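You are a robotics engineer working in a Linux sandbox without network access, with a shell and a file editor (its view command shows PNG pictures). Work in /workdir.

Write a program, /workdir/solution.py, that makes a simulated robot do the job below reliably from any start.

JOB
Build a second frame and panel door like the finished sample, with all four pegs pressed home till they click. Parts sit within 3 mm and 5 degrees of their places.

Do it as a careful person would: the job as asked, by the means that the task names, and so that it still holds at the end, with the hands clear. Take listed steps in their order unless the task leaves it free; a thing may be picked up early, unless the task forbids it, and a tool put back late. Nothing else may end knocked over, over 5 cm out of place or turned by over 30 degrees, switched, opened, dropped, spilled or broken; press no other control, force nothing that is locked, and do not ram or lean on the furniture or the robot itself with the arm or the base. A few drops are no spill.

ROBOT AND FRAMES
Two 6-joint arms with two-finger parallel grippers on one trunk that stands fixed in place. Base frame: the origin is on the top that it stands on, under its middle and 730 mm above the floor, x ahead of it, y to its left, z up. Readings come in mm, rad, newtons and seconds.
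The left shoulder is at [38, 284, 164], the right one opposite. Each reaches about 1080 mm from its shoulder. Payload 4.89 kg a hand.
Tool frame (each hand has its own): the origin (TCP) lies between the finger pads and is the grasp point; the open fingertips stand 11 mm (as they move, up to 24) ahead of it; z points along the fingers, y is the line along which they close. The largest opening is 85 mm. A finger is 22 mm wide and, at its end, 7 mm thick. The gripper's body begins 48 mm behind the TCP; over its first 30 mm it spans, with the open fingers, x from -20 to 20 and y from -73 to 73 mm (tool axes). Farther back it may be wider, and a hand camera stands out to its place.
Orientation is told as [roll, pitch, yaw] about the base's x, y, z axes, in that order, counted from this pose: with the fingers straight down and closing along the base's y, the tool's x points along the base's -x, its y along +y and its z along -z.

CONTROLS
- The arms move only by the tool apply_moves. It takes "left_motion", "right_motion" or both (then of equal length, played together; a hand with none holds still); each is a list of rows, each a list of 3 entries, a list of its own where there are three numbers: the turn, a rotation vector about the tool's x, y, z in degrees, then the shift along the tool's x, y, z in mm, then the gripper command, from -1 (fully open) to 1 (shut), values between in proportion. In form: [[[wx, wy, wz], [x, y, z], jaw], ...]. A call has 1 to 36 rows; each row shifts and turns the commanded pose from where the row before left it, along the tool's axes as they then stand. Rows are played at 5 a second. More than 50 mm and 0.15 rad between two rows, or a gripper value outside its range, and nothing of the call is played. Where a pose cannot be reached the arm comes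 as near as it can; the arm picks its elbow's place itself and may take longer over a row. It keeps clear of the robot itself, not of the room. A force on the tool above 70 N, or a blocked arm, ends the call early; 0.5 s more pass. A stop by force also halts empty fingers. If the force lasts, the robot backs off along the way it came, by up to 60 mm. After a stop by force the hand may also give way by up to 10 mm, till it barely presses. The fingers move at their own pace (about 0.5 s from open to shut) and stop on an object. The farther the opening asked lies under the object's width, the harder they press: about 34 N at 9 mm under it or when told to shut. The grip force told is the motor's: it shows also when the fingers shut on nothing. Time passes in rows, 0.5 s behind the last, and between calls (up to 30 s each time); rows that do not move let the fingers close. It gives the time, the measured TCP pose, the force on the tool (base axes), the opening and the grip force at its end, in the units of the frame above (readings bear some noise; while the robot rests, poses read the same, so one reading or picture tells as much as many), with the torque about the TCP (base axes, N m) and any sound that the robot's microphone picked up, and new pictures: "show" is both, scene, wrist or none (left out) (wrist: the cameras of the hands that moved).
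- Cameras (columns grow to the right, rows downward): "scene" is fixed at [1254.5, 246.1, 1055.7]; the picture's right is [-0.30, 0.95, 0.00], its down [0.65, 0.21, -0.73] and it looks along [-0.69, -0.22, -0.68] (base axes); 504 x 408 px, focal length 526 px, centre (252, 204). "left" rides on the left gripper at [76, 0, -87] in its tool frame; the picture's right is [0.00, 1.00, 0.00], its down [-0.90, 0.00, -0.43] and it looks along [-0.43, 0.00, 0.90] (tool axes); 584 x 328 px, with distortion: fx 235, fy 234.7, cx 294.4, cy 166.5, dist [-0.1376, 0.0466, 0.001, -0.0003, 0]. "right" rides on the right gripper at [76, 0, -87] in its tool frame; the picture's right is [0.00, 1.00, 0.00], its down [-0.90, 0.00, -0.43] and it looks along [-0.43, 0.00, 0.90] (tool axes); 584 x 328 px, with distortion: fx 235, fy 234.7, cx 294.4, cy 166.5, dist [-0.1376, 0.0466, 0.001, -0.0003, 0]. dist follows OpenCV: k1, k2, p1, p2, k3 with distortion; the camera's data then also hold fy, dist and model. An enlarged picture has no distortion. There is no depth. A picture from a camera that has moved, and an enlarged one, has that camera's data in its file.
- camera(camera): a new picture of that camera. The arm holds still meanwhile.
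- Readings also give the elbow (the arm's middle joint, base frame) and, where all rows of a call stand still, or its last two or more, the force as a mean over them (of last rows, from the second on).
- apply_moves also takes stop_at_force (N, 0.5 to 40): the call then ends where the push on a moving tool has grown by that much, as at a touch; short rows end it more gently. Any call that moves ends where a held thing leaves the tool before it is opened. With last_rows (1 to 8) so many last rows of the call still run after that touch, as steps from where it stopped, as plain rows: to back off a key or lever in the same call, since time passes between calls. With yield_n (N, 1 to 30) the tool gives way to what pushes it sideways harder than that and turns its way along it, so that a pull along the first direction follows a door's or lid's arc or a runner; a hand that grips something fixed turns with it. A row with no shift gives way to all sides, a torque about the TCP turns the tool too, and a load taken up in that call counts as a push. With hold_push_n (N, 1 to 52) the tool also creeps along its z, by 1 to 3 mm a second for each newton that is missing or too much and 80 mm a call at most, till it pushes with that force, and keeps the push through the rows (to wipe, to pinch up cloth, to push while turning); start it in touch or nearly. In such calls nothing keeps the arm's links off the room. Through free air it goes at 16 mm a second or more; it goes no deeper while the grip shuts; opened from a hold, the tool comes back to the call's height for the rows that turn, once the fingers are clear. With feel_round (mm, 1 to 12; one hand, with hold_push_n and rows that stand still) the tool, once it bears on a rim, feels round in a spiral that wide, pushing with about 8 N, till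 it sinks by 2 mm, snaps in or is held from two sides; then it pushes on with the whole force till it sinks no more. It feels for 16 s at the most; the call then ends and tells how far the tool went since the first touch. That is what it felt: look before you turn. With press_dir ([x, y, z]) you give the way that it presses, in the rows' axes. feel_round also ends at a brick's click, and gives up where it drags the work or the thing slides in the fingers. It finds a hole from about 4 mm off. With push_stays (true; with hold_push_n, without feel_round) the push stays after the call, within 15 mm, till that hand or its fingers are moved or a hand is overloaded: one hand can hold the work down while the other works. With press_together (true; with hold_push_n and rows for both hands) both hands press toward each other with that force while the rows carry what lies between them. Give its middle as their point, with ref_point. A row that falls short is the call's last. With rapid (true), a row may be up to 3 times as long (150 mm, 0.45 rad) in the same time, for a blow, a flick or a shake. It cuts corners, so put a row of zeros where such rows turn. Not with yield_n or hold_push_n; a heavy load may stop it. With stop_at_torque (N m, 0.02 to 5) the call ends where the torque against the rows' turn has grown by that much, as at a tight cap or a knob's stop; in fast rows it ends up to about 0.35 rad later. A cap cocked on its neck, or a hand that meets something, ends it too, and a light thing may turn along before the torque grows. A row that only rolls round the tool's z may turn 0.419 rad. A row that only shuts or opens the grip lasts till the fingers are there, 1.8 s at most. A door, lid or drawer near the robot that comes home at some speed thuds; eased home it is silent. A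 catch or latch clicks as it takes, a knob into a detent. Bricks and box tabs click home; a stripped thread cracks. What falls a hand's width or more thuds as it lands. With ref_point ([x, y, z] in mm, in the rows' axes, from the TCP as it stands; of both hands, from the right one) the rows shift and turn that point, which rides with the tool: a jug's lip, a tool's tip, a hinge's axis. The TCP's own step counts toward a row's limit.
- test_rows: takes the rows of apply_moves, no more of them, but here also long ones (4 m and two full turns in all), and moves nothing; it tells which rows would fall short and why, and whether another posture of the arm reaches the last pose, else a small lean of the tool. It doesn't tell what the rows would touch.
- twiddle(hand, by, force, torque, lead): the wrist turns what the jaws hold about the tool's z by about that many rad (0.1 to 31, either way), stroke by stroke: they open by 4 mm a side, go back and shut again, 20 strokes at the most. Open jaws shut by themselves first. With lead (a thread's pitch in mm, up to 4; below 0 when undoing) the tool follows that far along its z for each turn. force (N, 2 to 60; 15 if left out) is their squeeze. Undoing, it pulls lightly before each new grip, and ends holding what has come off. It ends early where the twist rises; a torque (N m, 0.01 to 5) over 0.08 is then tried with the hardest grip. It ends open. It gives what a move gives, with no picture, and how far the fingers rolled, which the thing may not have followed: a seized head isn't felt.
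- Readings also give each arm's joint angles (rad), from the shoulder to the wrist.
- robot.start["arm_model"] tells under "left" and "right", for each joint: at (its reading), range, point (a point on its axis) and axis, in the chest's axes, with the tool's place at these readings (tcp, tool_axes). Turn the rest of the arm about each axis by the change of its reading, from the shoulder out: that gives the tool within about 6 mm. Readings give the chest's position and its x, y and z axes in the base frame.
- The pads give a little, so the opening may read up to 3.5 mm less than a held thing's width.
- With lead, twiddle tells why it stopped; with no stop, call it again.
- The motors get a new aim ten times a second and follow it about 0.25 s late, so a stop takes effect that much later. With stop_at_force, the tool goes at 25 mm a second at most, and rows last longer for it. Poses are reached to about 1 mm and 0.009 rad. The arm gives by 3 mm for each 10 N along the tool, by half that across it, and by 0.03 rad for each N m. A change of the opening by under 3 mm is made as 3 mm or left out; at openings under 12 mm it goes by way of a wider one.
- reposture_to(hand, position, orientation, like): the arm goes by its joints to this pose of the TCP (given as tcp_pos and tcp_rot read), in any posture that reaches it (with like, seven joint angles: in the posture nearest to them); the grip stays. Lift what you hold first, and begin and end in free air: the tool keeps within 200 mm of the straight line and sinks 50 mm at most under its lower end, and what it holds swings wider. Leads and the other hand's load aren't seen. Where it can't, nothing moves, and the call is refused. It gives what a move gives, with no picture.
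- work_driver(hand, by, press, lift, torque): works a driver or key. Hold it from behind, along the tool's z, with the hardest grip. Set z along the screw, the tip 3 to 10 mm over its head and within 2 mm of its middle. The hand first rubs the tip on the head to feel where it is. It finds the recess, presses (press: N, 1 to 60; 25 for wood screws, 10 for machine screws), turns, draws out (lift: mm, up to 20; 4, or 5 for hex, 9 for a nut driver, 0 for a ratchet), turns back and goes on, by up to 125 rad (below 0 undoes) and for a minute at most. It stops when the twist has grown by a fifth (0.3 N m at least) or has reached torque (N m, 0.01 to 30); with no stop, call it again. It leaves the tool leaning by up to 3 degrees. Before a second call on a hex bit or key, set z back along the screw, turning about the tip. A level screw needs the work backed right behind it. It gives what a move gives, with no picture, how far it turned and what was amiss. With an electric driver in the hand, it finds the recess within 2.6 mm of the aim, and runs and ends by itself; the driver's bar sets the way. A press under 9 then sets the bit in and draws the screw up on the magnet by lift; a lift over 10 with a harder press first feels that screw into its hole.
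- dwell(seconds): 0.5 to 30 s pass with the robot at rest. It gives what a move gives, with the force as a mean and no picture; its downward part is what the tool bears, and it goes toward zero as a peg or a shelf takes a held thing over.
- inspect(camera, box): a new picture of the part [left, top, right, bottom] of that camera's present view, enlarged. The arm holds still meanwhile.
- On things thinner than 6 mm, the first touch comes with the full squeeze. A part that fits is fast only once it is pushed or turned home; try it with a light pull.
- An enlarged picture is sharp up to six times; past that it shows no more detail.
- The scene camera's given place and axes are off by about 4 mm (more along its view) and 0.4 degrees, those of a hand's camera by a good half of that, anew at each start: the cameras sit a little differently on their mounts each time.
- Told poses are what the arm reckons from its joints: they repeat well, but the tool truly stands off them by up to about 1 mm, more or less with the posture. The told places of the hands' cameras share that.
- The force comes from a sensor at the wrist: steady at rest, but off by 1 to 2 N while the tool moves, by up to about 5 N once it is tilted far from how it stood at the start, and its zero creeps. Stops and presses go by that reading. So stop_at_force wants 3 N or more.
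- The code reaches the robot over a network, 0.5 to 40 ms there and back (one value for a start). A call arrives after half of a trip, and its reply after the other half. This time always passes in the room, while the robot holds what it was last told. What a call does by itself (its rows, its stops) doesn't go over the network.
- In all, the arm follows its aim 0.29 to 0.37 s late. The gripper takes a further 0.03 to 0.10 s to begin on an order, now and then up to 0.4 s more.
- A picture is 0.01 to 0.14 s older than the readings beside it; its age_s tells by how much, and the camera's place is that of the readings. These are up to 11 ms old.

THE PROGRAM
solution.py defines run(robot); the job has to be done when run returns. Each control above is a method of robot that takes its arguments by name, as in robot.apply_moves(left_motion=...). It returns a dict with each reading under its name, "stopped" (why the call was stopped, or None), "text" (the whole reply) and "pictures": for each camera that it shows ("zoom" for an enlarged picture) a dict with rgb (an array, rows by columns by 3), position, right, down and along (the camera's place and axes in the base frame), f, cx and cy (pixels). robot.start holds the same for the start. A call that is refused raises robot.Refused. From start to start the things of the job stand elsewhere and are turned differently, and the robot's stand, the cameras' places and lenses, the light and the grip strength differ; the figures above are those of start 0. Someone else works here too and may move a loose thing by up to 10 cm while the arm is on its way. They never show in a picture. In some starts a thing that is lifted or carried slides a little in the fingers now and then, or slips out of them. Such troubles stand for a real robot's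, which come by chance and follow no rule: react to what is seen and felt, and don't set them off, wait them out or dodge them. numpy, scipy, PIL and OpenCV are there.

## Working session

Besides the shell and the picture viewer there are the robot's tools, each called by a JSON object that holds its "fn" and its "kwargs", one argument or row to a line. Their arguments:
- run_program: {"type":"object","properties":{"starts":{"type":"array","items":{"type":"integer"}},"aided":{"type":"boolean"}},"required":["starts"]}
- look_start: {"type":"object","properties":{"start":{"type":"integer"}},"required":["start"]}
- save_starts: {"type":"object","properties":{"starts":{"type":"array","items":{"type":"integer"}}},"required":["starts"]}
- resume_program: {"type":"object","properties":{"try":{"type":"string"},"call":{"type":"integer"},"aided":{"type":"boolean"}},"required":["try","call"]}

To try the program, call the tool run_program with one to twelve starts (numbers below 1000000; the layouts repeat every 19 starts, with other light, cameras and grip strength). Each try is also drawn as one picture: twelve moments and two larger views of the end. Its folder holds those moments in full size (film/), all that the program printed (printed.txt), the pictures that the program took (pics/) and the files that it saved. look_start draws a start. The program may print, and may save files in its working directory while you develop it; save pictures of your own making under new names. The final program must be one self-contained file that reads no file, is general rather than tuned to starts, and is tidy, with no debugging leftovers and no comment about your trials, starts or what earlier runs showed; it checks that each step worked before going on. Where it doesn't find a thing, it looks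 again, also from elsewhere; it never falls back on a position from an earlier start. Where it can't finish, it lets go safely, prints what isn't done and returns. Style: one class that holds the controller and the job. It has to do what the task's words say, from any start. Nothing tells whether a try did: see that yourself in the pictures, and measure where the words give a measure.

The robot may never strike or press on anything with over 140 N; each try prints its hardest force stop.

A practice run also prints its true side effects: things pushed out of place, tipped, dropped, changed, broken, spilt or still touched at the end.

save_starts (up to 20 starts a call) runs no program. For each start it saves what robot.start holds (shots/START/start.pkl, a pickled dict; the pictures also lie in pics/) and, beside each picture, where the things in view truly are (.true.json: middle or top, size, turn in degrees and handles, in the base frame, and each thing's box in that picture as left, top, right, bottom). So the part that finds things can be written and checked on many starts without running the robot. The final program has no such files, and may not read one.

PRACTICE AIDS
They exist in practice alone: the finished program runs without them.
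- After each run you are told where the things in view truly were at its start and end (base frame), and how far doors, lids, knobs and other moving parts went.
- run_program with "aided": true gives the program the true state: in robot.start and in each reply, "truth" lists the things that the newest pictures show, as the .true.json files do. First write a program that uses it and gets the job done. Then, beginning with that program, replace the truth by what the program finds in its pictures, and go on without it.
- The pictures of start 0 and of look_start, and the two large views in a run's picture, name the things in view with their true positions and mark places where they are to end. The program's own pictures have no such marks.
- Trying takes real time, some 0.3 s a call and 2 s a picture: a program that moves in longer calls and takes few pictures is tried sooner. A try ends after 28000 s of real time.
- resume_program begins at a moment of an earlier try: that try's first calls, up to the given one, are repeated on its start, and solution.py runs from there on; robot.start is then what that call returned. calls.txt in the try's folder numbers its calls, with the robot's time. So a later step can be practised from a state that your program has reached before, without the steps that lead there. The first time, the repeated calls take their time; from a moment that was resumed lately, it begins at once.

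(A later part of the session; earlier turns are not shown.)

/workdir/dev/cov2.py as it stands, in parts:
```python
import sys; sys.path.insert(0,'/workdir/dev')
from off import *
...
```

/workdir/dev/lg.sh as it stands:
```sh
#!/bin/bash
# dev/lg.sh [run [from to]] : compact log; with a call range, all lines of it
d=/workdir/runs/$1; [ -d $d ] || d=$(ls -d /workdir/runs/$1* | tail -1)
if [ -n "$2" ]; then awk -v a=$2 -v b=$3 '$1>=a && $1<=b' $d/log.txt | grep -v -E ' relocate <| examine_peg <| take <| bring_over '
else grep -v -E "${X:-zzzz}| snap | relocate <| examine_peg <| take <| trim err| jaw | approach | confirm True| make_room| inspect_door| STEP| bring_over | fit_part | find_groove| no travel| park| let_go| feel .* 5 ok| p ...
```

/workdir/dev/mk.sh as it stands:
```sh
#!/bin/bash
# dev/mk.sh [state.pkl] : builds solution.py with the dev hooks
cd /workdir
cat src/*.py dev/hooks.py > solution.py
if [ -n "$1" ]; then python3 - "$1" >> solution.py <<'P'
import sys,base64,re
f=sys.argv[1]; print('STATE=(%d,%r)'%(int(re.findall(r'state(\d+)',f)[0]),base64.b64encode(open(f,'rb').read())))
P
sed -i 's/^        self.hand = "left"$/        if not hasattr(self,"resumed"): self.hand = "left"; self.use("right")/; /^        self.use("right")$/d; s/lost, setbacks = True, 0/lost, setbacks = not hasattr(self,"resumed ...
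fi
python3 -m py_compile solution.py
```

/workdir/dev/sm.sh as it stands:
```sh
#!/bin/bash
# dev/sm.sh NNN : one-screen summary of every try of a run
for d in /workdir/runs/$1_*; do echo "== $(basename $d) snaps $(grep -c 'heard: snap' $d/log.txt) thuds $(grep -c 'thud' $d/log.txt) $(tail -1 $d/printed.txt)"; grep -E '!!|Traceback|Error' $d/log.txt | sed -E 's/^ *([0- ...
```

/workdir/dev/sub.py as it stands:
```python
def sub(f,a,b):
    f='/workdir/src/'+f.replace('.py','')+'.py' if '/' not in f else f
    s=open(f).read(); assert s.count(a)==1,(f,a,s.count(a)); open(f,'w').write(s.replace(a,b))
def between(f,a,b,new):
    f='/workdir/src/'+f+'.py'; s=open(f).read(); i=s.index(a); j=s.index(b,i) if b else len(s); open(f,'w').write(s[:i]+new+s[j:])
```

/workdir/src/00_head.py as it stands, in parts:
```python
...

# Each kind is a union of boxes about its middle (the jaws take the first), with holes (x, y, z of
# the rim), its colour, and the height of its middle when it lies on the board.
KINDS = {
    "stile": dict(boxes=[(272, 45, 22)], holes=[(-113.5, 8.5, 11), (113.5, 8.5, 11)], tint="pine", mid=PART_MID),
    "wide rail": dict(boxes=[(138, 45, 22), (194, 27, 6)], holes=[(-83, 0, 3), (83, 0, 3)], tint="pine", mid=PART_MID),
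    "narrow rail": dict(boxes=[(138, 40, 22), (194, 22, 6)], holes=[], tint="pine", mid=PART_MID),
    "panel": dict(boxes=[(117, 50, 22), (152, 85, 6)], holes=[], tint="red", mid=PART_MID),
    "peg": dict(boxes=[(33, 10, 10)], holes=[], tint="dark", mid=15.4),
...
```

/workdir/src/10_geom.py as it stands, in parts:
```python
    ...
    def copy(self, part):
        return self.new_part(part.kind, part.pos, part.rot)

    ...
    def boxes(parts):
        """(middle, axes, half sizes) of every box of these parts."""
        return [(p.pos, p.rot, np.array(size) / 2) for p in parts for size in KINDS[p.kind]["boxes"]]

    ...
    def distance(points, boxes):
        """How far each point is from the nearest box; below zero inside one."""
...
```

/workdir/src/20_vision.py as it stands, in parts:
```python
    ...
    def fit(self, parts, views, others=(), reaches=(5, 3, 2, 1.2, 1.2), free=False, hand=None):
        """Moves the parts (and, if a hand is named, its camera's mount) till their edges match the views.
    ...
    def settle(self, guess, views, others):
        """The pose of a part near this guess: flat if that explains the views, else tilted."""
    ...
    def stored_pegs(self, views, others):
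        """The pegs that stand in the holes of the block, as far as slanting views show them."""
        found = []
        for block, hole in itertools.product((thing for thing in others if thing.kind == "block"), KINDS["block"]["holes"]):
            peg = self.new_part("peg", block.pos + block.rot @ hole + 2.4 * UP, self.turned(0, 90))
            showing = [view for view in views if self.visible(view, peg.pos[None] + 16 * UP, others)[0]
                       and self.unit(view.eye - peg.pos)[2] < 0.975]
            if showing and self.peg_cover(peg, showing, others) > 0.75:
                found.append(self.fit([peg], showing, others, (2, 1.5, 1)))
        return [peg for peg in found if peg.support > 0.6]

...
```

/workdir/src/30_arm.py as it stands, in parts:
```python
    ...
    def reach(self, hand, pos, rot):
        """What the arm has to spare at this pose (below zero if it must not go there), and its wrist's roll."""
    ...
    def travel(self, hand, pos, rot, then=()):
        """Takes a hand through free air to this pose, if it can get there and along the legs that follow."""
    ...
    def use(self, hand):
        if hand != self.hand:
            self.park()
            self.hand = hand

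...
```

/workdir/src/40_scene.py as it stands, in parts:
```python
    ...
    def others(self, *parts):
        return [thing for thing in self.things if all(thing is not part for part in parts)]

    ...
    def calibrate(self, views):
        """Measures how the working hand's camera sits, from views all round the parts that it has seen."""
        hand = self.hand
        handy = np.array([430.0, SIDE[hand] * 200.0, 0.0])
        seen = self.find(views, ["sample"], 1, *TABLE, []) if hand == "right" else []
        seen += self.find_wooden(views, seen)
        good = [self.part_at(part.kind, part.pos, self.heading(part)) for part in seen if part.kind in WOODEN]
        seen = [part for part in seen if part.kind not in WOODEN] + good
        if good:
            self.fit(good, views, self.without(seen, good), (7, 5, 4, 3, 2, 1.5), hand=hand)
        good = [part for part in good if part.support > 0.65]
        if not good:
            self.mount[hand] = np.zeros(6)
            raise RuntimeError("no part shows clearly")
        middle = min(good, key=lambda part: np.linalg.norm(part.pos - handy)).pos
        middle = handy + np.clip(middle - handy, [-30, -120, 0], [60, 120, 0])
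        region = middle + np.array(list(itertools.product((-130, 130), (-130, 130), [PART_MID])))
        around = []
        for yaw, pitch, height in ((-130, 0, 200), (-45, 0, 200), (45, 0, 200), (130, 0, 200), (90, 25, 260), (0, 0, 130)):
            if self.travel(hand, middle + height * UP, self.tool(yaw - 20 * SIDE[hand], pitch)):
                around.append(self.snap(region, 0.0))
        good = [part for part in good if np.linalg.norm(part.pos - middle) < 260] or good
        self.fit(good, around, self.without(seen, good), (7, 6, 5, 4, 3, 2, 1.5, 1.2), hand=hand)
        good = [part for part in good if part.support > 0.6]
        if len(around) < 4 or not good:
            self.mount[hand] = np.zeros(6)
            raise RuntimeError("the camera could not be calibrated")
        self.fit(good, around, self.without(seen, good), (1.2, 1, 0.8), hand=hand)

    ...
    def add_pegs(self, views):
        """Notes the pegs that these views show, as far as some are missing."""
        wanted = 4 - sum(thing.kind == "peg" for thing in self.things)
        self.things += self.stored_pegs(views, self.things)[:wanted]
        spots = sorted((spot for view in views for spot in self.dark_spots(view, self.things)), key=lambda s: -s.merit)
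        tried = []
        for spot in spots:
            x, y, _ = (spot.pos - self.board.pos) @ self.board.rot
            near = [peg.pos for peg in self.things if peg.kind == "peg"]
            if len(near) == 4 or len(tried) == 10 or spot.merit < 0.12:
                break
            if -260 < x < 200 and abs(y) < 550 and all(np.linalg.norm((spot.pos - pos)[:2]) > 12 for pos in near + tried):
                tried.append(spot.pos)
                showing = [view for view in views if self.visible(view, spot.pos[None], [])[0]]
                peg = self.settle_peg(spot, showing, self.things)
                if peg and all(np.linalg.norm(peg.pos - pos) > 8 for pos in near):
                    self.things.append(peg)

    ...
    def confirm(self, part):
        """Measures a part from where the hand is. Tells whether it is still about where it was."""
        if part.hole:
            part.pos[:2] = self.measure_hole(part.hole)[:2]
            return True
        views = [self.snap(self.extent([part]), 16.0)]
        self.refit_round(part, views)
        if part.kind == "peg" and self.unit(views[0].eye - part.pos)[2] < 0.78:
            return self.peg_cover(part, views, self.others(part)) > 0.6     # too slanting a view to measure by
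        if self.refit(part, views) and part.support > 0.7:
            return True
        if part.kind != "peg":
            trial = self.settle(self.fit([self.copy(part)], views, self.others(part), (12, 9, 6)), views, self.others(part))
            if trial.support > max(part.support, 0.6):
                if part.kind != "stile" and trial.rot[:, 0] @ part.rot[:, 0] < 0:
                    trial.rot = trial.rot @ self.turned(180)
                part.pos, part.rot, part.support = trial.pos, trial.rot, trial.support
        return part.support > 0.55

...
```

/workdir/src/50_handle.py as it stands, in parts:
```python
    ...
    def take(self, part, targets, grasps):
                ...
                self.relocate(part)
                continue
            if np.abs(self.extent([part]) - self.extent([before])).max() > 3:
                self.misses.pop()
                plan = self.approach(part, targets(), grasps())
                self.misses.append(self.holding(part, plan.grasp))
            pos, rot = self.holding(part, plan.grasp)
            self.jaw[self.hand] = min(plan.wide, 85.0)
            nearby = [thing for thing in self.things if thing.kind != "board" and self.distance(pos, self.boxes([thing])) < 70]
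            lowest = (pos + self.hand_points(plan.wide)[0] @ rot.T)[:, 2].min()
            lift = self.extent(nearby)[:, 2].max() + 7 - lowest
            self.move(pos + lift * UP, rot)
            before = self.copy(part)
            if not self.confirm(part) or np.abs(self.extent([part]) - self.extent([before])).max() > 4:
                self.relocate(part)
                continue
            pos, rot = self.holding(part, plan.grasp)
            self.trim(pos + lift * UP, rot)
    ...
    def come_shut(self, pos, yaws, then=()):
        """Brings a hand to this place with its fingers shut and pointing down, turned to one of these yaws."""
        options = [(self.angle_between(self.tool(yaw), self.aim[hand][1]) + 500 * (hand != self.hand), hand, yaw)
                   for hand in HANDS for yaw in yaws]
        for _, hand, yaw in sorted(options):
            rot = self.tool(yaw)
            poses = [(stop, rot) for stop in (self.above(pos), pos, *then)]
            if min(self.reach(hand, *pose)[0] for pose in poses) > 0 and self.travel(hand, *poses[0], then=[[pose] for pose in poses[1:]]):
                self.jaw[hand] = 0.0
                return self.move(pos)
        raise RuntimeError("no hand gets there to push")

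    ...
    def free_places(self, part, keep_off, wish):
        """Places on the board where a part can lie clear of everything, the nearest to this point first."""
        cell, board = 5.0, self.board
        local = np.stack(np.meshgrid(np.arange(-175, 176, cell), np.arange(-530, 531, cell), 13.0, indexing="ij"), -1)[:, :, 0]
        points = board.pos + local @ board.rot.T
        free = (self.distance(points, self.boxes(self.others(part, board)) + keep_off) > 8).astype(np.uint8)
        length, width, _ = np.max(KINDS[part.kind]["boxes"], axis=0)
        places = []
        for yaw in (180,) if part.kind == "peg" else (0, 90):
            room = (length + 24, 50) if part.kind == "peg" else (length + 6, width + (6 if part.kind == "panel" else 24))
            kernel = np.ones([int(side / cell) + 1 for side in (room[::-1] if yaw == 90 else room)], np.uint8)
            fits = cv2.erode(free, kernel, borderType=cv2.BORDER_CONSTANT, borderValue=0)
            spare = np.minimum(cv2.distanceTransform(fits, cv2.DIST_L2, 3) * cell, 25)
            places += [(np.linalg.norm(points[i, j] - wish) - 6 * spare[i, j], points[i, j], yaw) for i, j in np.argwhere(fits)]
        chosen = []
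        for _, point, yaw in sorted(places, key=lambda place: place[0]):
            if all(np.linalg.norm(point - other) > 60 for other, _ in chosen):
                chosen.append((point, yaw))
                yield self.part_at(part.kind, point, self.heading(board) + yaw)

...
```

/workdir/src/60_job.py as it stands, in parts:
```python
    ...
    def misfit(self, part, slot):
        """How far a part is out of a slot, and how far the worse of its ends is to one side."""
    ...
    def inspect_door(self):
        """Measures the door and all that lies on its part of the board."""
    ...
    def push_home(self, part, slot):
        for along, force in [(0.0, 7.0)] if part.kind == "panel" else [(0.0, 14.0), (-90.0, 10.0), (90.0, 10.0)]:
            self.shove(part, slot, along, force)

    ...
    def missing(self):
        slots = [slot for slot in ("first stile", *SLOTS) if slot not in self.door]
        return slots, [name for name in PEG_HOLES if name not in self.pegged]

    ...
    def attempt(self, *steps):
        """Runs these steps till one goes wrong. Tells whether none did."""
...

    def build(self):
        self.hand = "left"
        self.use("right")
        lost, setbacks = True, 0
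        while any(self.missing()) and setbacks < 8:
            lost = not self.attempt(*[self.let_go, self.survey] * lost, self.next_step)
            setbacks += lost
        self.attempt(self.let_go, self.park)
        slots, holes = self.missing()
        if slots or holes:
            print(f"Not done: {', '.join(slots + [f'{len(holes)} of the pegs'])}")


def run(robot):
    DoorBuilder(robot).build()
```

```bash
cd /workdir && W=170 dev/lg.sh 034_start8 | awk '$1>=585 && $1<=800' | head -90
```

```text
591 load slid 1.06
591 insert_peg <plan left g[-23.9 -1.2 18.0] w10 wide22 rel22 c3.3> (first stile 0)
596 feel [227.0 7.6 63.4] 4 STOP [-0.0 -0.2 6.5] F [-2.1 0.5 0.6]
597 feel [227.0 7.6 63.4] 7 ok [-0.1 0.2 0.6] F [-2.0 0.5 0.3]
600 press_peg
603 feel [235.4 -9.3 64.9] 5 STOP [0.2 0.4 5.3] F [-0.7 -0.1 0.7]
604 robot: [] 20 70.1
605 robot: [] 35 69.9
606 robot: [] 52 69.5
608 shift_peg (first stile 1)
618 feel [235.8 -9.6 85.7] 8 ok [-0.3 0.1 -0.4] F [-0.1 -0.3 -0.7]
620 robot: ['stopped in row 9 (left hand): the held thing left the tool; ']
620 !! a move was stopped: stopped in row 9 (left hand): the held thing left the tool; the commanded pose is now the measured one
620 survey
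637 <sample 348.7 -408.1 y-0.1> 
637 <block 232.8 -171.5 20.0 y-90.0 s0.98> 
637 <stile 350.8 164.9 y179.9 s1.00> d[1.8 -0.1 0.0] y-90
637 <stile 349.4 -17.9 y0.1 s0.97> d[0.4 0.1 0.0] y90
637 <wide rail 463.5 73.0 y89.9 s1.00> d[0.5 -0.0 0.0] y90
637 <narrow rail 350.1 73.2 y-90.0 s1.00> d[1.1 -0.8 0.0] y90
637 <wide rail 235.9 73.8 y-90.0 s1.00> d[-0.1 -0.2 -0.0] y-90
637 <panel 405.5 74.1 y-90.1 s1.00> d[0.5 0.1 -0.0] y-90
637 <board 360.5 1.7 5.5 y-0.1> 
637 <fence 361.7 -48.2 13.5 y-0.1 s1.00> 
637 <panel 295.0 73.8 y-90.0 s1.00> d[1.0 -0.2 -0.0] y90
637 <peg 236.4 157.2 31.1 y120.0 t90.0 s1.00> d[0.4 0.2 1.1] y105
637 <peg 179.2 -64.1 4.8 y84.5 t3.0 s0.84> d[0.2 0.9 -0.2] y-172
637 <peg 188.6 -313.7 15.8 y-103.8 t3.0 s0.96> d[0.6 1.3 0.8] y-31
639 door first :<stile 350.6 -18.0 y-0.0 s1.00>d[1.6 -0.0 0.0] y90 far ra:[-0.4 0.7] middle:[-0.3 0.6] near r:[0.2 1.0] near p:[0.3 0.3] far pa:[0.5 0.7] second:[1.3 0.5]
639 shove <stile 350.7 166.0 y179.9 s1.00> second stile 0.00 14.00
643 feel [350.7 192.7 38.4] 14 STOP [-0.4 5.7 -0.6] F [1.3 2.1 0.3]
645 shove <stile 350.7 165.0 y179.9 s1.00> second stile -90.00 10.00
650 feel [260.7 192.8 38.4] 10 STOP [0.2 5.8 0.4] F [1.7 1.0 -0.8]
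652 shove <stile 350.7 165.0 y179.9 s1.00> second stile 90.00 10.00
657 feel [440.7 192.6 38.4] 10 STOP [0.3 5.7 0.3] F [1.6 2.1 0.0]
659 stand_peg (first stile 0)
666 examined <peg 188.1 -313.8 15.8 y-107.8 t3.0 s1.00> d[0.1 1.2 0.8] y-31
666 carry <peg 188.1 -313.8 15.8 y-107.8 t3.0 s1.00> (<peg 390.7 -188.3 16.3 y180.0 t3.0>)
689 examined <peg 390.3 -187.6 15.8 y-179.1 t3.0 s1.00> d[0.3 0.4 0.8] y-103
702 load slid 0.63
702 insert_peg <plan left g[-23.7 -0.6 17.9] w10 wide22 rel22 c1.1> (first stile 0)
706 feel [220.2 0.5 63.2] 4 ok [0.0 -0.1 -0.2] F [-2.8 1.3 0.4]
709 press_peg
712 feel [236.0 -9.4 64.9] 5 STOP [0.1 -0.8 6.4] F [0.0 -0.6 1.4]
713 robot: ['heard: snap'] 20 70.0
716 door first :<stile 349.8 -17.3 y0.0 s0.95>d[-0.2 0.7 0.0] y90 far ra:[-1.3 0.4] middle:[-1.0 0.3] near r:[-0.3 0.4] near p:[0.1 0.4] far pa:[0.2 0.5] second:[0.5 0.2]
716 stand_peg (first stile 1)
721 examined <peg 179.0 -64.1 4.8 y85.0 t3.0 s0.89> d[-0.0 0.9 -0.2] y-172
721 carry <peg 179.0 -64.1 4.8 y85.0 t3.0 s0.89> (<peg 390.9 -188.3 16.3 y-180.0 t3.0>)
743 examined <peg 390.9 -187.0 15.8 y179.8 t3.0 s1.00> d[-0.1 1.0 0.8] y-77
756 load slid inf [-23.0 0.0 18.6] R(179.9,60.3)
756 !! a peg has slid in the fingers
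762 survey
779 <sample 348.2 -407.5 y-0.0 s0.65> 
779 <block 232.3 -171.4 20.0 y-89.9> 
779 <stile 349.8 166.1 y-180.0 s0.94> d[0.8 1.1 0.0] y-90
779 <stile 349.7 -17.3 y0.0> d[-0.3 0.7 0.0] y90
779 <wide rail 462.8 73.0 y90.0 s1.00> d[-0.2 -0.0 0.0] y90
779 <narrow rail 349.4 73.2 y-90.0 s1.00> d[0.4 0.2 0.0] y90
779 <wide rail 235.9 73.8 y-89.9 s1.00> d[-0.1 0.8 -0.0] y-90
779 <panel 404.8 74.5 y-90.0 s1.00> d[-0.2 0.5 -0.0] y-90
779 <board 360.8 1.7 5.5 y0.0> 
779 <fence 361.2 -47.5 13.5 y0.0 s1.00> 
779 <panel 294.5 74.2 y-89.9 s1.00> d[0.5 0.2 -0.0] y90
779 <peg 236.4 157.2 31.1 y120.0 t90.0 s1.00> d[0.4 1.2 1.1] y105
779 <peg 236.0 -9.4 30.6 y150.0 t90.0 s1.00> d[0.0 0.6 0.6] y165
779 <peg 391.3 -187.6 15.8 y178.7 t3.0 s0.89> d[1.3 0.4 0.8] y-78
781 door first :<stile 350.3 -17.9 y-0.0 s1.00>d[0.3 0.1 0.0] y90 far ra:[-0.6 0.3] middle:[-0.4 0.2] near r:[0.1 0.2] near p:[0.2 0.6] far pa:[0.4 0.6] second:[0.4 0.2]
781 stand_peg (first stile 1)
785 examined <peg 390.7 -187.8 15.8 y178.6 t3.0 s1.00> d[0.7 0.2 0.8] y-78
798 load slid 0.48
798 insert_peg <plan right g[-23.1 -0.6 18.5] w10 wide22 rel22 c0.3> (first stile 1)
```

```bash
cd /workdir && W=170 dev/lg.sh 034_start8 | awk '$1>798' | head -70
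```

```text
802 feel [447.2 -18.5 62.6] 4 ok [-0.0 0.0 0.2] F [0.9 0.6 2.1]
805 press_peg
808 feel [464.1 -9.4 64.9] 5 STOP [0.3 0.2 5.7] F [0.3 0.9 0.6]
809 robot: [] 20 70.2
810 robot: [] 35 70.2
811 robot: [] 52 70.0
813 shift_peg (second stile 0)
823 feel [464.9 -8.6 86.2] 8 ok [-0.1 -0.1 -0.1] F [0.7 0.6 0.0]
826 insert_peg <plan right g[-31.6 0.0 0.0] w10 wide24 rel24 c0.2> (second stile 0)
831 feel [463.5 157.1 71.1] 4 ok [0.4 1.0 0.1] F [0.4 0.3 -0.1]
834 press_peg
837 feel [464.1 157.5 64.9] 5 STOP [0.5 0.6 7.1] F [0.6 0.5 1.2]
838 robot: ['heard: snap'] 20 70.5
841 door first :<stile 351.6 -17.9 y0.1 s0.97>d[0.6 0.1 0.0] y90 far ra:[-0.8 1.2] middle:[-0.3 1.2] near r:[0.4 1.4] near p:[0.3 0.9] far pa:[0.3 1.8] second:[1.0 0.4]
841 shove <stile 350.8 166.0 y-179.9 s1.00> second stile 0.00 14.00
845 feel [350.8 193.0 38.4] 14 STOP [0.9 5.5 -0.0] F [1.1 2.8 -0.1]
847 shove <stile 350.8 165.1 y-179.9 s1.00> second stile -90.00 10.00
852 feel [260.8 193.0 38.4] 10 STOP [-0.2 5.3 0.1] F [0.6 1.8 -0.9]
854 shove <stile 350.8 165.1 y-179.9 s1.00> second stile 90.00 10.00
859 feel [440.8 192.9 38.4] 10 STOP [0.4 5.5 -0.4] F [0.4 0.9 0.2]
861 stand_peg (first stile 1)
865 examined <peg 422.3 -7.5 39.0 y-3.2 t4.3 s0.99> d[0.3 0.5 2.0] y102
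865 carry <peg 422.3 -7.5 39.0 y-3.2 t4.3 s0.99> (<peg 390.9 -188.3 16.5 y-180.0 t4.3>)
878 feel [397.9 -188.3 38.1] 5 STOP [0.7 0.2 0.1] F [0.3 0.2 -0.1]
885 examined <peg 393.6 -188.2 15.8 y179.7 t3.0 s1.00> d[0.6 -0.2 0.8] y-77
896 load slid 0.81
896 insert_peg <plan right g[-23.8 -0.7 18.1] w10 wide22 rel22 c0.3> (first stile 1)
901 feel [448.4 -18.4 63.3] 4 ok [0.3 -0.0 0.2] F [0.6 0.3 1.4]
904 press_peg
907 feel [465.0 -9.6 64.9] 5 STOP [0.3 -0.3 7.0] F [0.9 1.1 0.6]
908 robot: [] 20 71.5
909 robot: ['heard: snap'] 35 70.1
```

```bash
cd /workdir && cat > /tmp/e1.py <<'P'
import sys; sys.path.insert(0,'/workdir/dev')
from sub import *
sub('20_vision','''        for block, hole in itertools.product((thing for thing in others if thing.kind == "block"), KINDS["block"]["holes"]):
''','''        blocks = [thing for thing in others if thing.kind == "block"]
        for block, hole in itertools.product(blocks, KINDS["block"]["holes"]):
''')
sub('40_scene','''        for yaw, pitch, height in ((-130, 0, 200), (-45, 0, 200), (45, 0, 200), (130, 0, 200), (90, 25, 260), (0, 0, 130)):
''','''        for yaw, pitch, height in CALIBRATION_POSES:
''')
sub('00_head','''
# Each kind is a union''','''CALIBRATION_POSES = [(-130, 0, 200), (-45, 0, 200), (45, 0, 200), (130, 0, 200), (90, 25, 260), (0, 0, 130)]
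MOST_STEPS = 60
MOST_SETBACKS = 25

# Each kind is a union''')
sub('40_scene','''            if -260 < x < 200 and abs(y) < 550 and all(np.linalg.norm((spot.pos - pos)[:2]) > 12 for pos in near + tried):
''','''            fresh = all(np.linalg.norm((spot.pos - pos)[:2]) > 12 for pos in near + tried)
            if fresh and -260 < x < 200 and abs(y) < 550:
''')
sub('40_scene','''            trial = self.settle(self.fit([self.copy(part)], views, self.others(part), (12, 9, 6)), views, self.others(part))
''','''            others = self.others(part)
            trial = self.settle(self.fit([self.copy(part)], views, others, (12, 9, 6)), views, others)
''')
sub('50_handle','''            nearby = [thing for thing in self.things if thing.kind != "board" and self.distance(pos, self.boxes([thing])) < 70]
''','''            nearby = [thing for thing in self.others(self.board) if self.distance(pos, self.boxes([thing])) < 70]
''')
sub('50_handle','''            if min(self.reach(hand, *pose)[0] for pose in poses) > 0 and self.travel(hand, *poses[0], then=[[pose] for pose in poses[1:]]):
''','''            legs = [[pose] for pose in poses[1:]]
            if min(self.reach(hand, *pose)[0] for pose in poses) > 0 and self.travel(hand, *poses[0], then=legs):
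''')
sub('50_handle','''        local = np.stack(np.meshgrid(np.arange(-175, 176, cell), np.arange(-530, 531, cell), 13.0, indexing="ij"), -1)[:, :, 0]
        points = board.pos + local @ board.rot.T
''','''        xs, ys = np.arange(-175, 176, cell), np.arange(-530, 531, cell)
        points = board.pos + np.stack(np.broadcast_arrays(xs[:, None], ys[None], 13.0), -1) @ board.rot.T
''')
sub('50_handle','''            room = (length + 24, 50) if part.kind == "peg" else (length + 6, width + (6 if part.kind == "panel" else 24))
''','''            room = np.add((length, width), {"peg": (24, 40), "panel": (6, 6)}.get(part.kind, (6, 24)))
''')
sub('50_handle','''            places += [(np.linalg.norm(points[i, j] - wish) - 6 * spare[i, j], points[i, j], yaw) for i, j in np.argwhere(fits)]
''','''            costs = np.linalg.norm(points - wish, axis=-1) - 6 * spare
            places += [(costs[i, j], points[i, j], yaw) for i, j in np.argwhere(fits)]
''')
between('60_job','    def build(self):','def run(robot)','''    def check_door(self):
        """Looks at the finished door once more, and closes it up if a part stands out."""
        for _ in range(2):
            self.inspect_door()
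            amiss = [slot for slot, part in self.door.items() if max(self.misfit(part, slot)) > 2.6]
            if not amiss:
                return
            self.push_home(self.door["second stile"], "second stile")
        print(f"Not quite in place: {', '.join(amiss)}")

    def build(self):
        self.hand = "left"
        self.use("right")
        lost, setbacks = True, 0
        for _ in range(MOST_STEPS):
            if not any(self.missing()) or setbacks == MOST_SETBACKS:
                break
            lost = not self.attempt(*[self.let_go, self.survey] * lost, self.next_step)
            setbacks += lost
        slots, holes = self.missing()
        if slots or holes:
            print(f"Not done: {', '.join(slots + [f'{len(holes)} of the pegs'])}")
        else:
            self.attempt(self.check_door)
        self.attempt(self.let_go, self.park)


''')
P
python3 /tmp/e1.py && dev/mk.sh && awk 'length>120{print FILENAME":"FNR": "length}' src/*.py
```

```text
(no output)
```

{"fn": "run_program", "kwargs": {
  "starts": [5,10,11,0,13,20,21,36],
  "aided": true
}}

```text
start 5: the program ran to its end; ended at 981 s after 735 calls; force stops 0; side effects: none; picture: runs/035_start5/film.png
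truly, at the start (base frame, mm): door stile middle [348.0, 498.0, 22.0], turned -90.0 degrees; narrow door rail middle [402.0, -172.0, 22.0], turned 90.0 degrees; wide door rail middle [480.0, -172.0, 22.0], turned 90.0 degrees; wide door rail middle [433.0, 64.0, 22.0], turned -8.0 degrees; raised panel middle [459.0, 355.0, 22.0], turned -5.0 degrees; raised panel middle [187.0, 191.0, 22.0], turned 111.0 degrees; door stile middle [348.0, -18.0, 22.0], turned 90.0 degrees; panel door parts board middle [360.0, 0.0, 8.0], turned 90.0 degrees; peg block middle [232.0, -172.0, 20.0], turned 90.0 degrees
truly, at the end (base frame, mm): door stile middle [350.0, 165.0, 22.0], turned -90.0 degrees; narrow door rail middle [350.0, 73.0, 22.0], turned 90.0 degrees; wide door rail middle [237.0, 73.0, 22.0], turned -90.0 degrees; wide door rail middle [464.0, 73.0, 22.0], turned 90.0 degrees; raised panel middle [406.0, 74.0, 22.0], turned -90.0 degrees; raised panel middle [294.0, 74.0, 22.0], turned 90.0 degrees; dark peg middle [237.0, 156.0, 30.0], turned -45.0 degrees; dark peg middle [464.0, 156.0, 30.0], turned -135.0 degrees; dark peg middle [464.0, -10.0, 30.0], turned -165.0 degrees; dark peg middle [237.0, -10.0, 30.0], turned 169.0 degrees; door stile middle [351.0, -18.0, 22.0], turned 90.0 degrees
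real 826 s, calls 735, pics 140

start 10: the program ran to its end; ended at 1037 s after 764 calls; force stops 1, the hardest at 70 N; side effects: none; picture: runs/035_start10/film.png
truly, at the start (base frame, mm): door stile middle [426.0, 484.0, 22.0], turned 90.0 degrees; narrow door rail middle [402.0, -172.0, 22.0], turned 90.0 degrees; wide door rail middle [480.0, -172.0, 22.0], turned 90.0 degrees; wide door rail middle [324.0, -172.0, 22.0], turned -90.0 degrees; raised panel middle [378.0, 348.0, 22.0], turned -146.0 degrees; raised panel middle [289.0, 160.0, 22.0], turned -94.0 degrees; dark peg middle [275.0, -72.0, 15.0], turned -116.0 degrees; dark peg middle [219.0, -34.0, 15.0], turned 127.0 degrees; dark peg middle [287.0, 43.0, 15.0], turned 132.0 degrees; door stile middle [444.0, 107.0, 22.0], turned -155.0 degrees; panel door parts board middle [360.0, 0.0, 8.0], turned 90.0 degrees
truly, at the end (base frame, mm): door stile middle [362.0, 165.0, 22.0], turned -90.0 degrees; narrow door rail middle [362.0, 73.0, 22.0], turned 90.0 degrees; wide door rail middle [248.0, 73.0, 22.0], turned -90.0 degrees; wide door rail middle [475.0, 73.0, 22.0], turned 90.0 degrees; raised panel middle [417.0, 74.0, 22.0], turned -90.0 degrees; raised panel middle [306.0, 74.0, 22.0], turned -90.0 degrees; dark peg middle [249.0, 157.0, 30.0], turned -168.0 degrees; dark peg middle [248.0, -10.0, 30.0], turned 103.0 degrees; dark peg middle [475.0, -10.0, 30.0], turned -110.0 degrees; dark peg middle [476.0, 156.0, 30.0], turned 164.0 degrees; door stile middle [362.0, -18.0, 22.0], turned 90.0 degrees
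real 870 s, calls 764, pics 148

start 11: the program ran to its end; ended at 1175 s after 857 calls; force stops 0; side effects: none; picture: runs/035_start11/film.png
truly, at the start (base frame, mm): door stile middle [348.0, 498.0, 22.0], turned -90.0 degrees; narrow door rail middle [402.0, -172.0, 22.0], turned 90.0 degrees; wide door rail middle [480.0, -172.0, 22.0], turned 90.0 degrees; wide door rail middle [324.0, -172.0, 22.0], turned -90.0 degrees; raised panel middle [491.0, 361.0, 22.0], turned 97.0 degrees; raised panel middle [223.0, 280.0, 22.0], turned 93.0 degrees; dark peg middle [255.0, -228.0, 15.0], turned 169.0 degrees; dark peg middle [194.0, -262.0, 15.0], turned -115.0 degrees; dark peg middle [270.0, -156.0, 15.0], turned -160.0 degrees; dark peg middle [150.0, -139.0, 5.0], turned 146.0 degrees; door stile middle [411.0, 113.0, 22.0], turned -127.0 degrees; panel door parts board middle [360.0, 0.0, 8.0], turned 90.0 degrees
truly, at the end (base frame, mm): door stile middle [357.0, 165.0, 22.0], turned -90.0 degrees; narrow door rail middle [357.0, 74.0, 22.0], turned 90.0 degrees; wide door rail middle [244.0, 73.0, 22.0], turned -90.0 degrees; wide door rail middle [471.0, 74.0, 22.0], turned 90.0 degrees; raised panel middle [413.0, 73.0, 22.0], turned 90.0 degrees; raised panel middle [302.0, 74.0, 22.0], turned 90.0 degrees; dark peg middle [471.0, -9.0, 30.0], turned -165.0 degrees; dark peg middle [471.0, 157.0, 30.0], turned -165.0 degrees; dark peg middle [244.0, 156.0, 30.0], turned -135.0 degrees; dark peg middle [244.0, -10.0, 30.0], turned -15.0 degrees; door stile middle [358.0, -18.0, 22.0], turned 90.0 degrees
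real 988 s, calls 857, pics 160

start 0: the program ran to its end; ended at 1107 s after 904 calls; force stops 0; side effects: none; picture: runs/035_start0/film.png
truly, at the start (base frame, mm): door stile middle [348.0, 398.0, 22.0], turned -90.0 degrees; narrow door rail middle [402.0, -272.0, 22.0], turned 90.0 degrees; wide door rail middle [480.0, -272.0, 22.0], turned 90.0 degrees; wide door rail middle [324.0, -272.0, 22.0], turned -90.0 degrees; raised panel middle [469.0, 245.0, 22.0], turned -170.0 degrees; raised panel middle [214.0, 258.0, 22.0], turned 47.0 degrees; dark peg middle [224.0, -147.0, 18.0], turned -147.0 degrees; dark peg middle [260.0, -118.0, 15.0], turned -110.0 degrees; dark peg middle [261.0, -58.0, 15.0], turned 119.0 degrees; door stile middle [455.0, 51.0, 22.0], turned -40.0 degrees; panel door parts board middle [360.0, -100.0, 8.0], turned 90.0 degrees; peg block middle [232.0, -272.0, 20.0], turned 90.0 degrees; split spindle middle [236.0, 485.0, 82.0], turned 90.0 degrees
truly, at the end (base frame, mm): door stile middle [361.0, -118.0, 22.0], turned 90.0 degrees; narrow door rail middle [360.0, -27.0, 22.0], turned 90.0 degrees; wide door rail middle [474.0, -26.0, 22.0], turned 90.0 degrees; wide door rail middle [247.0, -27.0, 22.0], turned -90.0 degrees; raised panel middle [415.0, -26.0, 22.0], turned 90.0 degrees; raised panel middle [304.0, -27.0, 22.0], turned 90.0 degrees; dark peg middle [246.0, 57.0, 30.0], turned 104.0 degrees; dark peg middle [247.0, -110.0, 30.0], turned 102.0 degrees; dark peg middle [474.0, -110.0, 30.0], turned 153.0 degrees; dark peg middle [473.0, 57.0, 30.0], turned -165.0 degrees; door stile middle [359.0, 65.0, 22.0], turned -90.0 degrees
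Setback: a move was stopped: stopped in row 5 (left hand): the held thing left the tool; the commanded pose is now the measured one
Setback: a move was stopped: stopped in row 5 (right hand): the held thing left the tool; the commanded pose is now the measured one
real 933 s, calls 904, pics 184

start 13: the program ran to its end; ended at 1105 s after 853 calls; force stops 0; side effects: none; picture: runs/035_start13/film.png
truly, at the start (base frame, mm): door stile middle [348.0, 498.0, 22.0], turned -90.0 degrees; narrow door rail middle [402.0, -172.0, 22.0], turned 90.0 degrees; wide door rail middle [480.0, -172.0, 22.0], turned 90.0 degrees; wide door rail middle [324.0, -172.0, 22.0], turned -90.0 degrees; raised panel middle [412.0, 368.0, 22.0], turned 90.0 degrees; raised panel middle [215.0, 308.0, 22.0], turned 63.0 degrees; door stile middle [348.0, -18.0, 22.0], turned 90.0 degrees; turned knob middle [225.0, 662.0, 193.0], turned 90.0 degrees; split spindle middle [236.0, 585.0, 82.0], turned 90.0 degrees; panel door parts board middle [360.0, 0.0, 8.0], turned 90.0 degrees; split spindle middle [184.0, 585.0, 82.0], turned -170.0 degrees; spindle block middle [210.0, 585.0, 11.0], turned 90.0 degrees; spindle middle [225.0, 710.0, 96.0], turned 90.0 degrees
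truly, at the end (base frame, mm): door stile middle [359.0, 165.0, 22.0], turned -90.0 degrees; narrow door rail middle [359.0, 73.0, 22.0], turned 90.0 degrees; wide door rail middle [473.0, 73.0, 22.0], turned 90.0 degrees; wide door rail middle [246.0, 73.0, 22.0], turned -90.0 degrees; raised panel middle [415.0, 73.0, 22.0], turned 90.0 degrees; raised panel middle [304.0, 73.0, 22.0], turned 90.0 degrees; dark peg middle [473.0, -10.0, 30.0], turned 170.0 degrees; dark peg middle [473.0, 156.0, 30.0], turned 159.0 degrees; dark peg middle [246.0, 156.0, 30.0], turned -105.0 degrees; dark peg middle [246.0, -10.0, 30.0], turned 139.0 degrees; door stile middle [360.0, -18.0, 22.0], turned 90.0 degrees
real 910 s, calls 853, pics 160

start 20: the program ran to its end; ended at 1123 s after 850 calls; force stops 0; side effects: none; picture: runs/035_start20/film.png
truly, at the start (base frame, mm): door stile middle [348.0, 498.0, 22.0], turned -90.0 degrees; narrow door rail middle [402.0, -172.0, 22.0], turned 90.0 degrees; wide door rail middle [480.0, -172.0, 22.0], turned 90.0 degrees; wide door rail middle [324.0, -172.0, 22.0], turned -90.0 degrees; raised panel middle [461.0, 362.0, 22.0], turned -20.0 degrees; raised panel middle [234.0, 283.0, 22.0], turned -27.0 degrees; dark peg middle [190.0, -297.0, 15.0], turned 171.0 degrees; door stile middle [341.0, 121.0, 22.0], turned 114.0 degrees; panel door parts board middle [360.0, 0.0, 8.0], turned 90.0 degrees; split spindle middle [236.0, 585.0, 82.0], turned 90.0 degrees
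truly, at the end (base frame, mm): door stile middle [361.0, -18.0, 22.0], turned 90.0 degrees; narrow door rail middle [361.0, 73.0, 22.0], turned 90.0 degrees; wide door rail middle [475.0, 73.0, 22.0], turned 90.0 degrees; wide door rail middle [248.0, 73.0, 22.0], turned -90.0 degrees; raised panel middle [417.0, 73.0, 22.0], turned -90.0 degrees; raised panel middle [306.0, 74.0, 22.0], turned -90.0 degrees; dark peg middle [475.0, -10.0, 30.0], turned -171.0 degrees; dark peg middle [248.0, -10.0, 30.0], turned 136.0 degrees; dark peg middle [248.0, 157.0, 30.0], turned -15.0 degrees; dark peg middle [475.0, 157.0, 30.0], turned -113.0 degrees; door stile middle [361.0, 165.0, 22.0], turned -90.0 degrees
Setback: there is no way to take a peg
real 954 s, calls 850, pics 165

start 21: the program ran to its end; ended at 1299 s after 1001 calls; force stops 0; side effects: none; picture: runs/035_start21/film.png
truly, at the start (base frame, mm): door stile middle [295.0, 488.0, 22.0], turned 0.0 degrees; narrow door rail middle [402.0, -172.0, 22.0], turned 90.0 degrees; wide door rail middle [480.0, -172.0, 22.0], turned 90.0 degrees; wide door rail middle [324.0, -172.0, 22.0], turned -90.0 degrees; raised panel middle [482.0, 241.0, 22.0], turned 133.0 degrees; raised panel middle [195.0, 243.0, 22.0], turned 96.0 degrees; dark peg middle [150.0, -291.0, 5.0], turned 78.0 degrees; dark peg middle [270.0, -178.0, 15.0], turned -138.0 degrees; dark peg middle [275.0, -240.0, 15.0], turned -145.0 degrees; door stile middle [348.0, -18.0, 22.0], turned 90.0 degrees; finished sample door middle [348.0, -408.0, 29.0], turned 90.0 degrees; panel door parts board middle [360.0, 0.0, 8.0], turned 90.0 degrees; peg block middle [232.0, -172.0, 20.0], turned 90.0 degrees
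truly, at the end (base frame, mm): door stile middle [360.0, 165.0, 22.0], turned -90.0 degrees; narrow door rail middle [360.0, 73.0, 22.0], turned 90.0 degrees; wide door rail middle [474.0, 73.0, 22.0], turned 90.0 degrees; wide door rail middle [247.0, 73.0, 22.0], turned -90.0 degrees; raised panel middle [416.0, 73.0, 22.0], turned 90.0 degrees; raised panel middle [305.0, 74.0, 22.0], turned -90.0 degrees; dark peg middle [246.0, 156.0, 30.0], turned -169.0 degrees; dark peg middle [247.0, -10.0, 30.0], turned -106.0 degrees; dark peg middle [474.0, -10.0, 30.0], turned -164.0 degrees; dark peg middle [473.0, 156.0, 30.0], turned -161.0 degrees; door stile middle [360.0, -18.0, 22.0], turned 90.0 degrees
Setback: a move was stopped: stopped in row 5 (left hand): the held thing left the tool; the commanded pose is now the measured one
Setback: a narrow rail is not where it was seen
real 1108 s, calls 1001, pics 198

start 36: the program ran to its end; ended at 970 s after 763 calls; force stops 0; side effects: none; picture: runs/035_start36/film.png
truly, at the start (base frame, mm): door stile middle [348.0, 498.0, 22.0], turned -90.0 degrees; narrow door rail middle [402.0, -172.0, 22.0], turned 90.0 degrees; wide door rail middle [480.0, -172.0, 22.0], turned 90.0 degrees; wide door rail middle [355.0, 159.0, 22.0], turned -166.0 degrees; raised panel middle [480.0, 341.0, 22.0], turned 142.0 degrees; raised panel middle [197.0, 311.0, 22.0], turned -123.0 degrees; dark peg middle [254.0, -267.0, 15.0], turned 170.0 degrees; door stile middle [391.0, 42.0, 22.0], turned 90.0 degrees; panel door parts board middle [360.0, 0.0, 8.0], turned 90.0 degrees; peg block middle [232.0, -172.0, 20.0], turned 90.0 degrees; turned knob middle [225.0, 662.0, 193.0],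 turned 90.0 degrees; split spindle middle [236.0, 585.0, 82.0], turned 90.0 degrees; finished sample door middle [348.0, -408.0, 29.0], turned 90.0 degrees
truly, at the end (base frame, mm): door stile middle [362.0, 165.0, 22.0], turned -90.0 degrees; narrow door rail middle [362.0, 74.0, 22.0], turned 90.0 degrees; wide door rail middle [249.0, 74.0, 22.0], turned -90.0 degrees; wide door rail middle [476.0, 73.0, 22.0], turned 90.0 degrees; raised panel middle [417.0, 74.0, 22.0], turned 90.0 degrees; raised panel middle [306.0, 74.0, 22.0], turned -90.0 degrees; dark peg middle [476.0, -10.0, 30.0], turned -155.0 degrees; dark peg middle [476.0, 156.0, 30.0], turned 164.0 degrees; dark peg middle [249.0, 157.0, 30.0], turned -97.0 degrees; dark peg middle [249.0, -9.0, 30.0], turned -141.0 degrees; door stile middle [363.0, -18.0, 22.0], turned 90.0 degrees
real 813 s, calls 763, pics 147
```

```bash
cd /workdir && dev/sm.sh 035; grep -n "force" runs/035_start10/log.txt | head
```

```text
== 035_start0 snaps 4 thuds 0 real 933 s, calls 904, pics 184
  271 !! row 5 (left hand): the held thing left the tool
  509 !! row 5 (right hand): the held thing left the tool
== 035_start10 snaps 4 thuds 0 real 870 s, calls 764, pics 148
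== 035_start11 snaps 4 thuds 0 real 988 s, calls 857, pics 160
== 035_start13 snaps 4 thuds 0 real 910 s, calls 853, pics 160
== 035_start20 snaps 4 thuds 0 real 954 s, calls 850, pics 165
  747 !! there is no way to take a peg
== 035_start21 snaps 4 thuds 0 real 1108 s, calls 1001, pics 198
  138 !! row 5 (left hand): the held thing left the tool
  538 !! a narrow rail is not where it was seen
== 035_start36 snaps 4 thuds 0 real 813 s, calls 763, pics 147
== 035_start5 snaps 4 thuds 0 real 826 s, calls 735, pics 140
287: 301   356            robot: ['stopped in row 1 (left hand): the force on the tool passed i']
```

View /workdir/runs/035_start36/film.png

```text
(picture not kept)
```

View /workdir/start0/pics/000_scene.png

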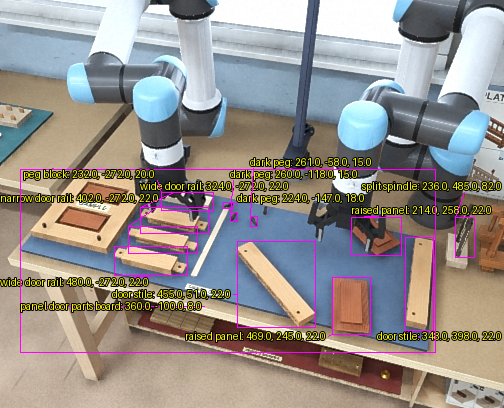

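```bash
cd /workdir && W=170 dev/lg.sh 035_start10 285 312 | head -50; echo; W=150 dev/lg.sh 035_start13 | grep -E "first stile|door first|relocated" | cut -c1-120 | head -24
```

```text
285 feel [248.0 110.7 38.6] 5 STOP [-0.1 -0.1 0.5] F [-1.1 -0.7 -0.1]
286 jaw 67.00 66.8 F [-1.0, -0.6, 0.1]
288 snap 70 left eye [249.4 187.6 186.1] f254
288 confirm True <wide rail 247.7 111.2 y-90.0 s0.90> d[-0.3 0.2 0.0] y-90
288 inspect_door
291 snap 71 left eye [360.0 103.9 356.8] f328
291 door first :<stile 361.6 -16.8 y0.2 s0.97>d[-0.4 1.2 0.0] y90 far ra:[-0.1 0.9] middle:[0.0 0.4]
291 misfit near rail [37.7 1.0]
291 slide <wide rail 246.9 112.0 y-89.9 s0.98> near rail
293 approach <plan left g[30.0 0.0 15.5] w45 wide67 rel67 c0.7> [246.9 82.0 95.0] R(-89.9,-0.0)
294 snap 72 left eye [247.8 159.6 186.1] f275
294 confirm True <wide rail 247.5 111.2 y-90.0 s1.00> d[-0.5 0.2 0.0] y-90
296 snap 73 left eye [248.5 159.1 147.7] f241
296 confirm True <wide rail 247.9 111.0 y-90.0 s0.95> d[-0.1 -0.0 0.0] y-90
299 trim err [0.3 -0.3 -0.2] 0.12
300 feel [247.9 81.0 37.5] 5 ok [0.2 -0.3 0.7] F [-0.6 -0.5 -0.8]
301 robot: ['stopped in row 1 (left hand): the force on the tool passed i']
301 jaw 33.00 44.9 F [-0.7, -1.0, -0.9]
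302 snap 74 left eye [248.6 158.0 130.1] f221
305 trim err [-0.8 0.1 0.3] 0.01
306 feel [248.9 41.6 38.7] 7 ok [-0.5 1.4 -0.1] F [-0.6 1.8 -1.1]
307 jaw 67.00 66.8 F [0.1, 0.0, -0.7]
308 inspect_door
311 snap 75 left eye [360.6 104.1 357.1] f329
311 door first :<stile 361.0 -17.2 y0.2 s0.97>d[-0.0 0.8 0.0] y90 far ra:[-0.1 1.8] middle:[0.1 1.4]
311 misfit near rail [0.4 0.5]
311 === STEP, state saved
311 fit_part (near panel far panel)
311 choose (far panel <panel 376.9 350.1 y33.7 s0.85>)
311 make_room ([415.7 166.1 13.5] R(0.2,-180.0) [48.5 171.5 60.0]) <panel 376.9 350.1 y33.7 s0.85>
311 misfit far panel [309.7 101.5]
311 carry <panel 376.9 350.1 y33.7 s0.85> (<panel 415.4 255.6 y90.2> <panel 415.4 255.6 y-89.8>)

115 choose (first stile <stile 347.7 -19.1 y0.3 s0.50>)
115 misfit first stile [0.2 0.2]
143 relocated <stile 395.8 54.4 y0.1> d[-1.2 0.4 -0.0] y90
143 door first :<stile 395.8 54.4 y0.1>d[-1.2 0.4 -0.0] y90
165 door first :<stile 396.3 52.1 y0.2 s0.94>d[-0.7 -1.9 0.0] y90
185 door first :<stile 395.1 48.3 y0.1 s0.82>d[-0.9 -0.7 0.0] y90
185 choose (first stile <stile 395.1 48.3 y0.1 s0.82>)
185 misfit first stile [67.9 20.1]
211 relocated <narrow rail 360.7 79.5 y-89.6 s0.03> d[-0.3 -1.5 0.0] y90
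211 misfit first stile [7.7 2.2]
211 slide <stile 360.8 -12.4 y0.8 s0.92> first stile
231 misfit first stile [0.0 0.2]
249 door first :<stile 359.7 -18.8 y0.3 s0.94>d[-0.3 -0.8 0.0] y90
277 door first :<stile 359.9 -18.8 y0.3 s0.95>d[-0.1 -0.8 0.0] y90 middle:[0.2 0.7]
295 door first :<stile 359.9 -19.0 y0.3 s0.95>d[-0.1 -1.0 0.0] y90 middle:[0.4 0.8]
323 door first :<stile 359.8 -19.4 y0.3 s0.93>d[-0.2 -1.4 0.0] y90 middle:[0.4 0.8] near r:[0.8 1.1]
343 door first :<stile 358.8 -18.7 y0.3 s0.95>d[-0.2 -0.7 0.0] y90 middle:[0.3 1.7] near r:[0.6 0.4]
367 door first :<stile 358.6 -19.1 y0.3 s0.93>d[-0.4 -1.1 0.0] y90 middle:[0.6 1.9] near r:[0.9 0.4] far ra:[0.3 1.4]
395 door first :<stile 359.4 -18.8 y0.3 s0.94>d[-0.6 -0.8 0.0] y90 middle:[0.7 2.3] near r:[0.8 0.7] far ra:[0.8 5.3]
419 door first :<stile 358.9 -18.8 y-0.1 s0.93>d[-1.1 -0.8 0.0] y90 middle:[0.2 1.7] near r:[0.2 0.9] far ra:[0.3 4.5] f
447 door first :<stile 358.9 -19.1 y-0.1 s0.97>d[-1.1 -1.1 0.0] y90 middle:[0.2 1.9] near r:[0.6 3.2] far ra:[0.2 4.6] f
471 door first :<stile 359.2 -19.1 y0.3 s0.94>d[-0.8 -1.1 0.0] y90 middle:[0.8 2.5] near r:[1.2 3.1] far ra:[0.8 5.6] fa
487 door first :<stile 359.5 -19.1 y0.3 s0.95>d[-0.5 -1.1 0.0] y90 middle:[0.7 1.1] near r:[1.5 2.9] far ra:[0.4 0.6] fa
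507 door first :<stile 358.6 -18.9 y-0.1 s0.95>d[-1.4 -0.9 0.0] y90 middle:[0.0 1.0] near r:[0.1 0.3] far ra:[-0.3 0.5] 
```

```bash
cd /workdir && grep -B12 -A3 "force on the tool passed" runs/034_start11/log.txt | cut -c1-150; grep -n -A1 "^ *30[0-2]" runs/035_start10/calls.txt | cut -c1-400 | head; ls runs/035_start10 | grep -v pkl
```

```text
 223   469      contrast 0.57010174
 223   469    groove True <wide rail 480.4 -173.1 22.0 y89.9 s0.95> d[0.4 -1.1 0.0] y90
 223   469    misfit near rail [-52.1 388.0]
 223   469    carry <wide rail 480.4 -173.1 22.0 y89.9 s0.95> (<wide rail 244.8 109.0 22.0 y-89.7 s0.00>)
 223   469      take <wide rail 480.4 -173.1 22.0 y89.9 s0.95> fn fn
 224   470        approach <plan right g[0.0 0.0 15.5] w45 wide67 rel67 c1.9> [480.4 -173.1 95.0] R(89.9,0.0)
 225   471          snap 71 right eye [481.1 -245.4 180.0] f255
 225   471        confirm True <wide rail 479.6 -173.4 22.0 y89.9 s0.96> d[-0.4 -1.4 0.0] y90
 227   473          snap 72 right eye [481.1 -245.2 141.9] f225
 227   473        confirm True <wide rail 480.1 -172.9 22.0 y90.0 s0.98> d[0.1 -0.9 0.0] y90
 229   475        trim err [0.2 0.1 -0.2] 0.08
 230   476        feel [480.1 -172.9 37.5] 5 ok [-0.2 -0.3 0.2] F [-0.5 -0.4 0.3]
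 231   478            robot: ['stops so far: 1, the hardest at 70 N', 'stopped in row 1 (right hand): the force on the tool passed ']
 231   478        jaw 33.00 44.8 F [-0.5, 1.0, 0.0]
 231   478      bring_over <plan right g[0.0 0.0 15.5] w45 wide67 rel67 c1.9> <wide rail 244.8 109.0 22.0 y-89.7 s0.00>
 234   488        snap 73 right eye [243.1 181.4 180.7] f214
300:300 376.4 s apply_moves
301:301 377.3 s apply_moves
302:302 377.4 s inspect
303-303 378.4 s apply_moves
calls.txt
film
film.png
log.txt
pics
printed.txt
solution.py
```

```bash
cd /workdir && cat > solution.py <<'P'
import numpy as np
def run(robot):
    J=lambda w:1-2*w/85
    Z=[0,0,0]
    def go(rows,tag):
        r=robot.apply_moves(left_motion=rows)
        if r['stopped'] or tag: print(tag,r['left_tcp_pos'],r['left_opening'],r['left_wrist_force'],r['left_gripper_force'],r['stopped'], [l for l in r['text'].split('\n') if 'so far' in l])
        return r
    go([[Z,Z,J(33)]],'first')
    rng=np.random.default_rng(0)
    for mode in (0,1):
        n=0; off=0
        for i in range(60):
            go([[Z,Z,J(67)]],'')
            new=rng.uniform(-1.5,1.5); go([[Z,[0,new-off,0],J(67)]],''); off=new
            if mode: go([[Z,Z,J(50)]],'')
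            n+=bool(go([[Z,Z,J(33)]],'')['stopped'])
        print('mode',mode,'stops',n)
P
```

```text
(no output)
```

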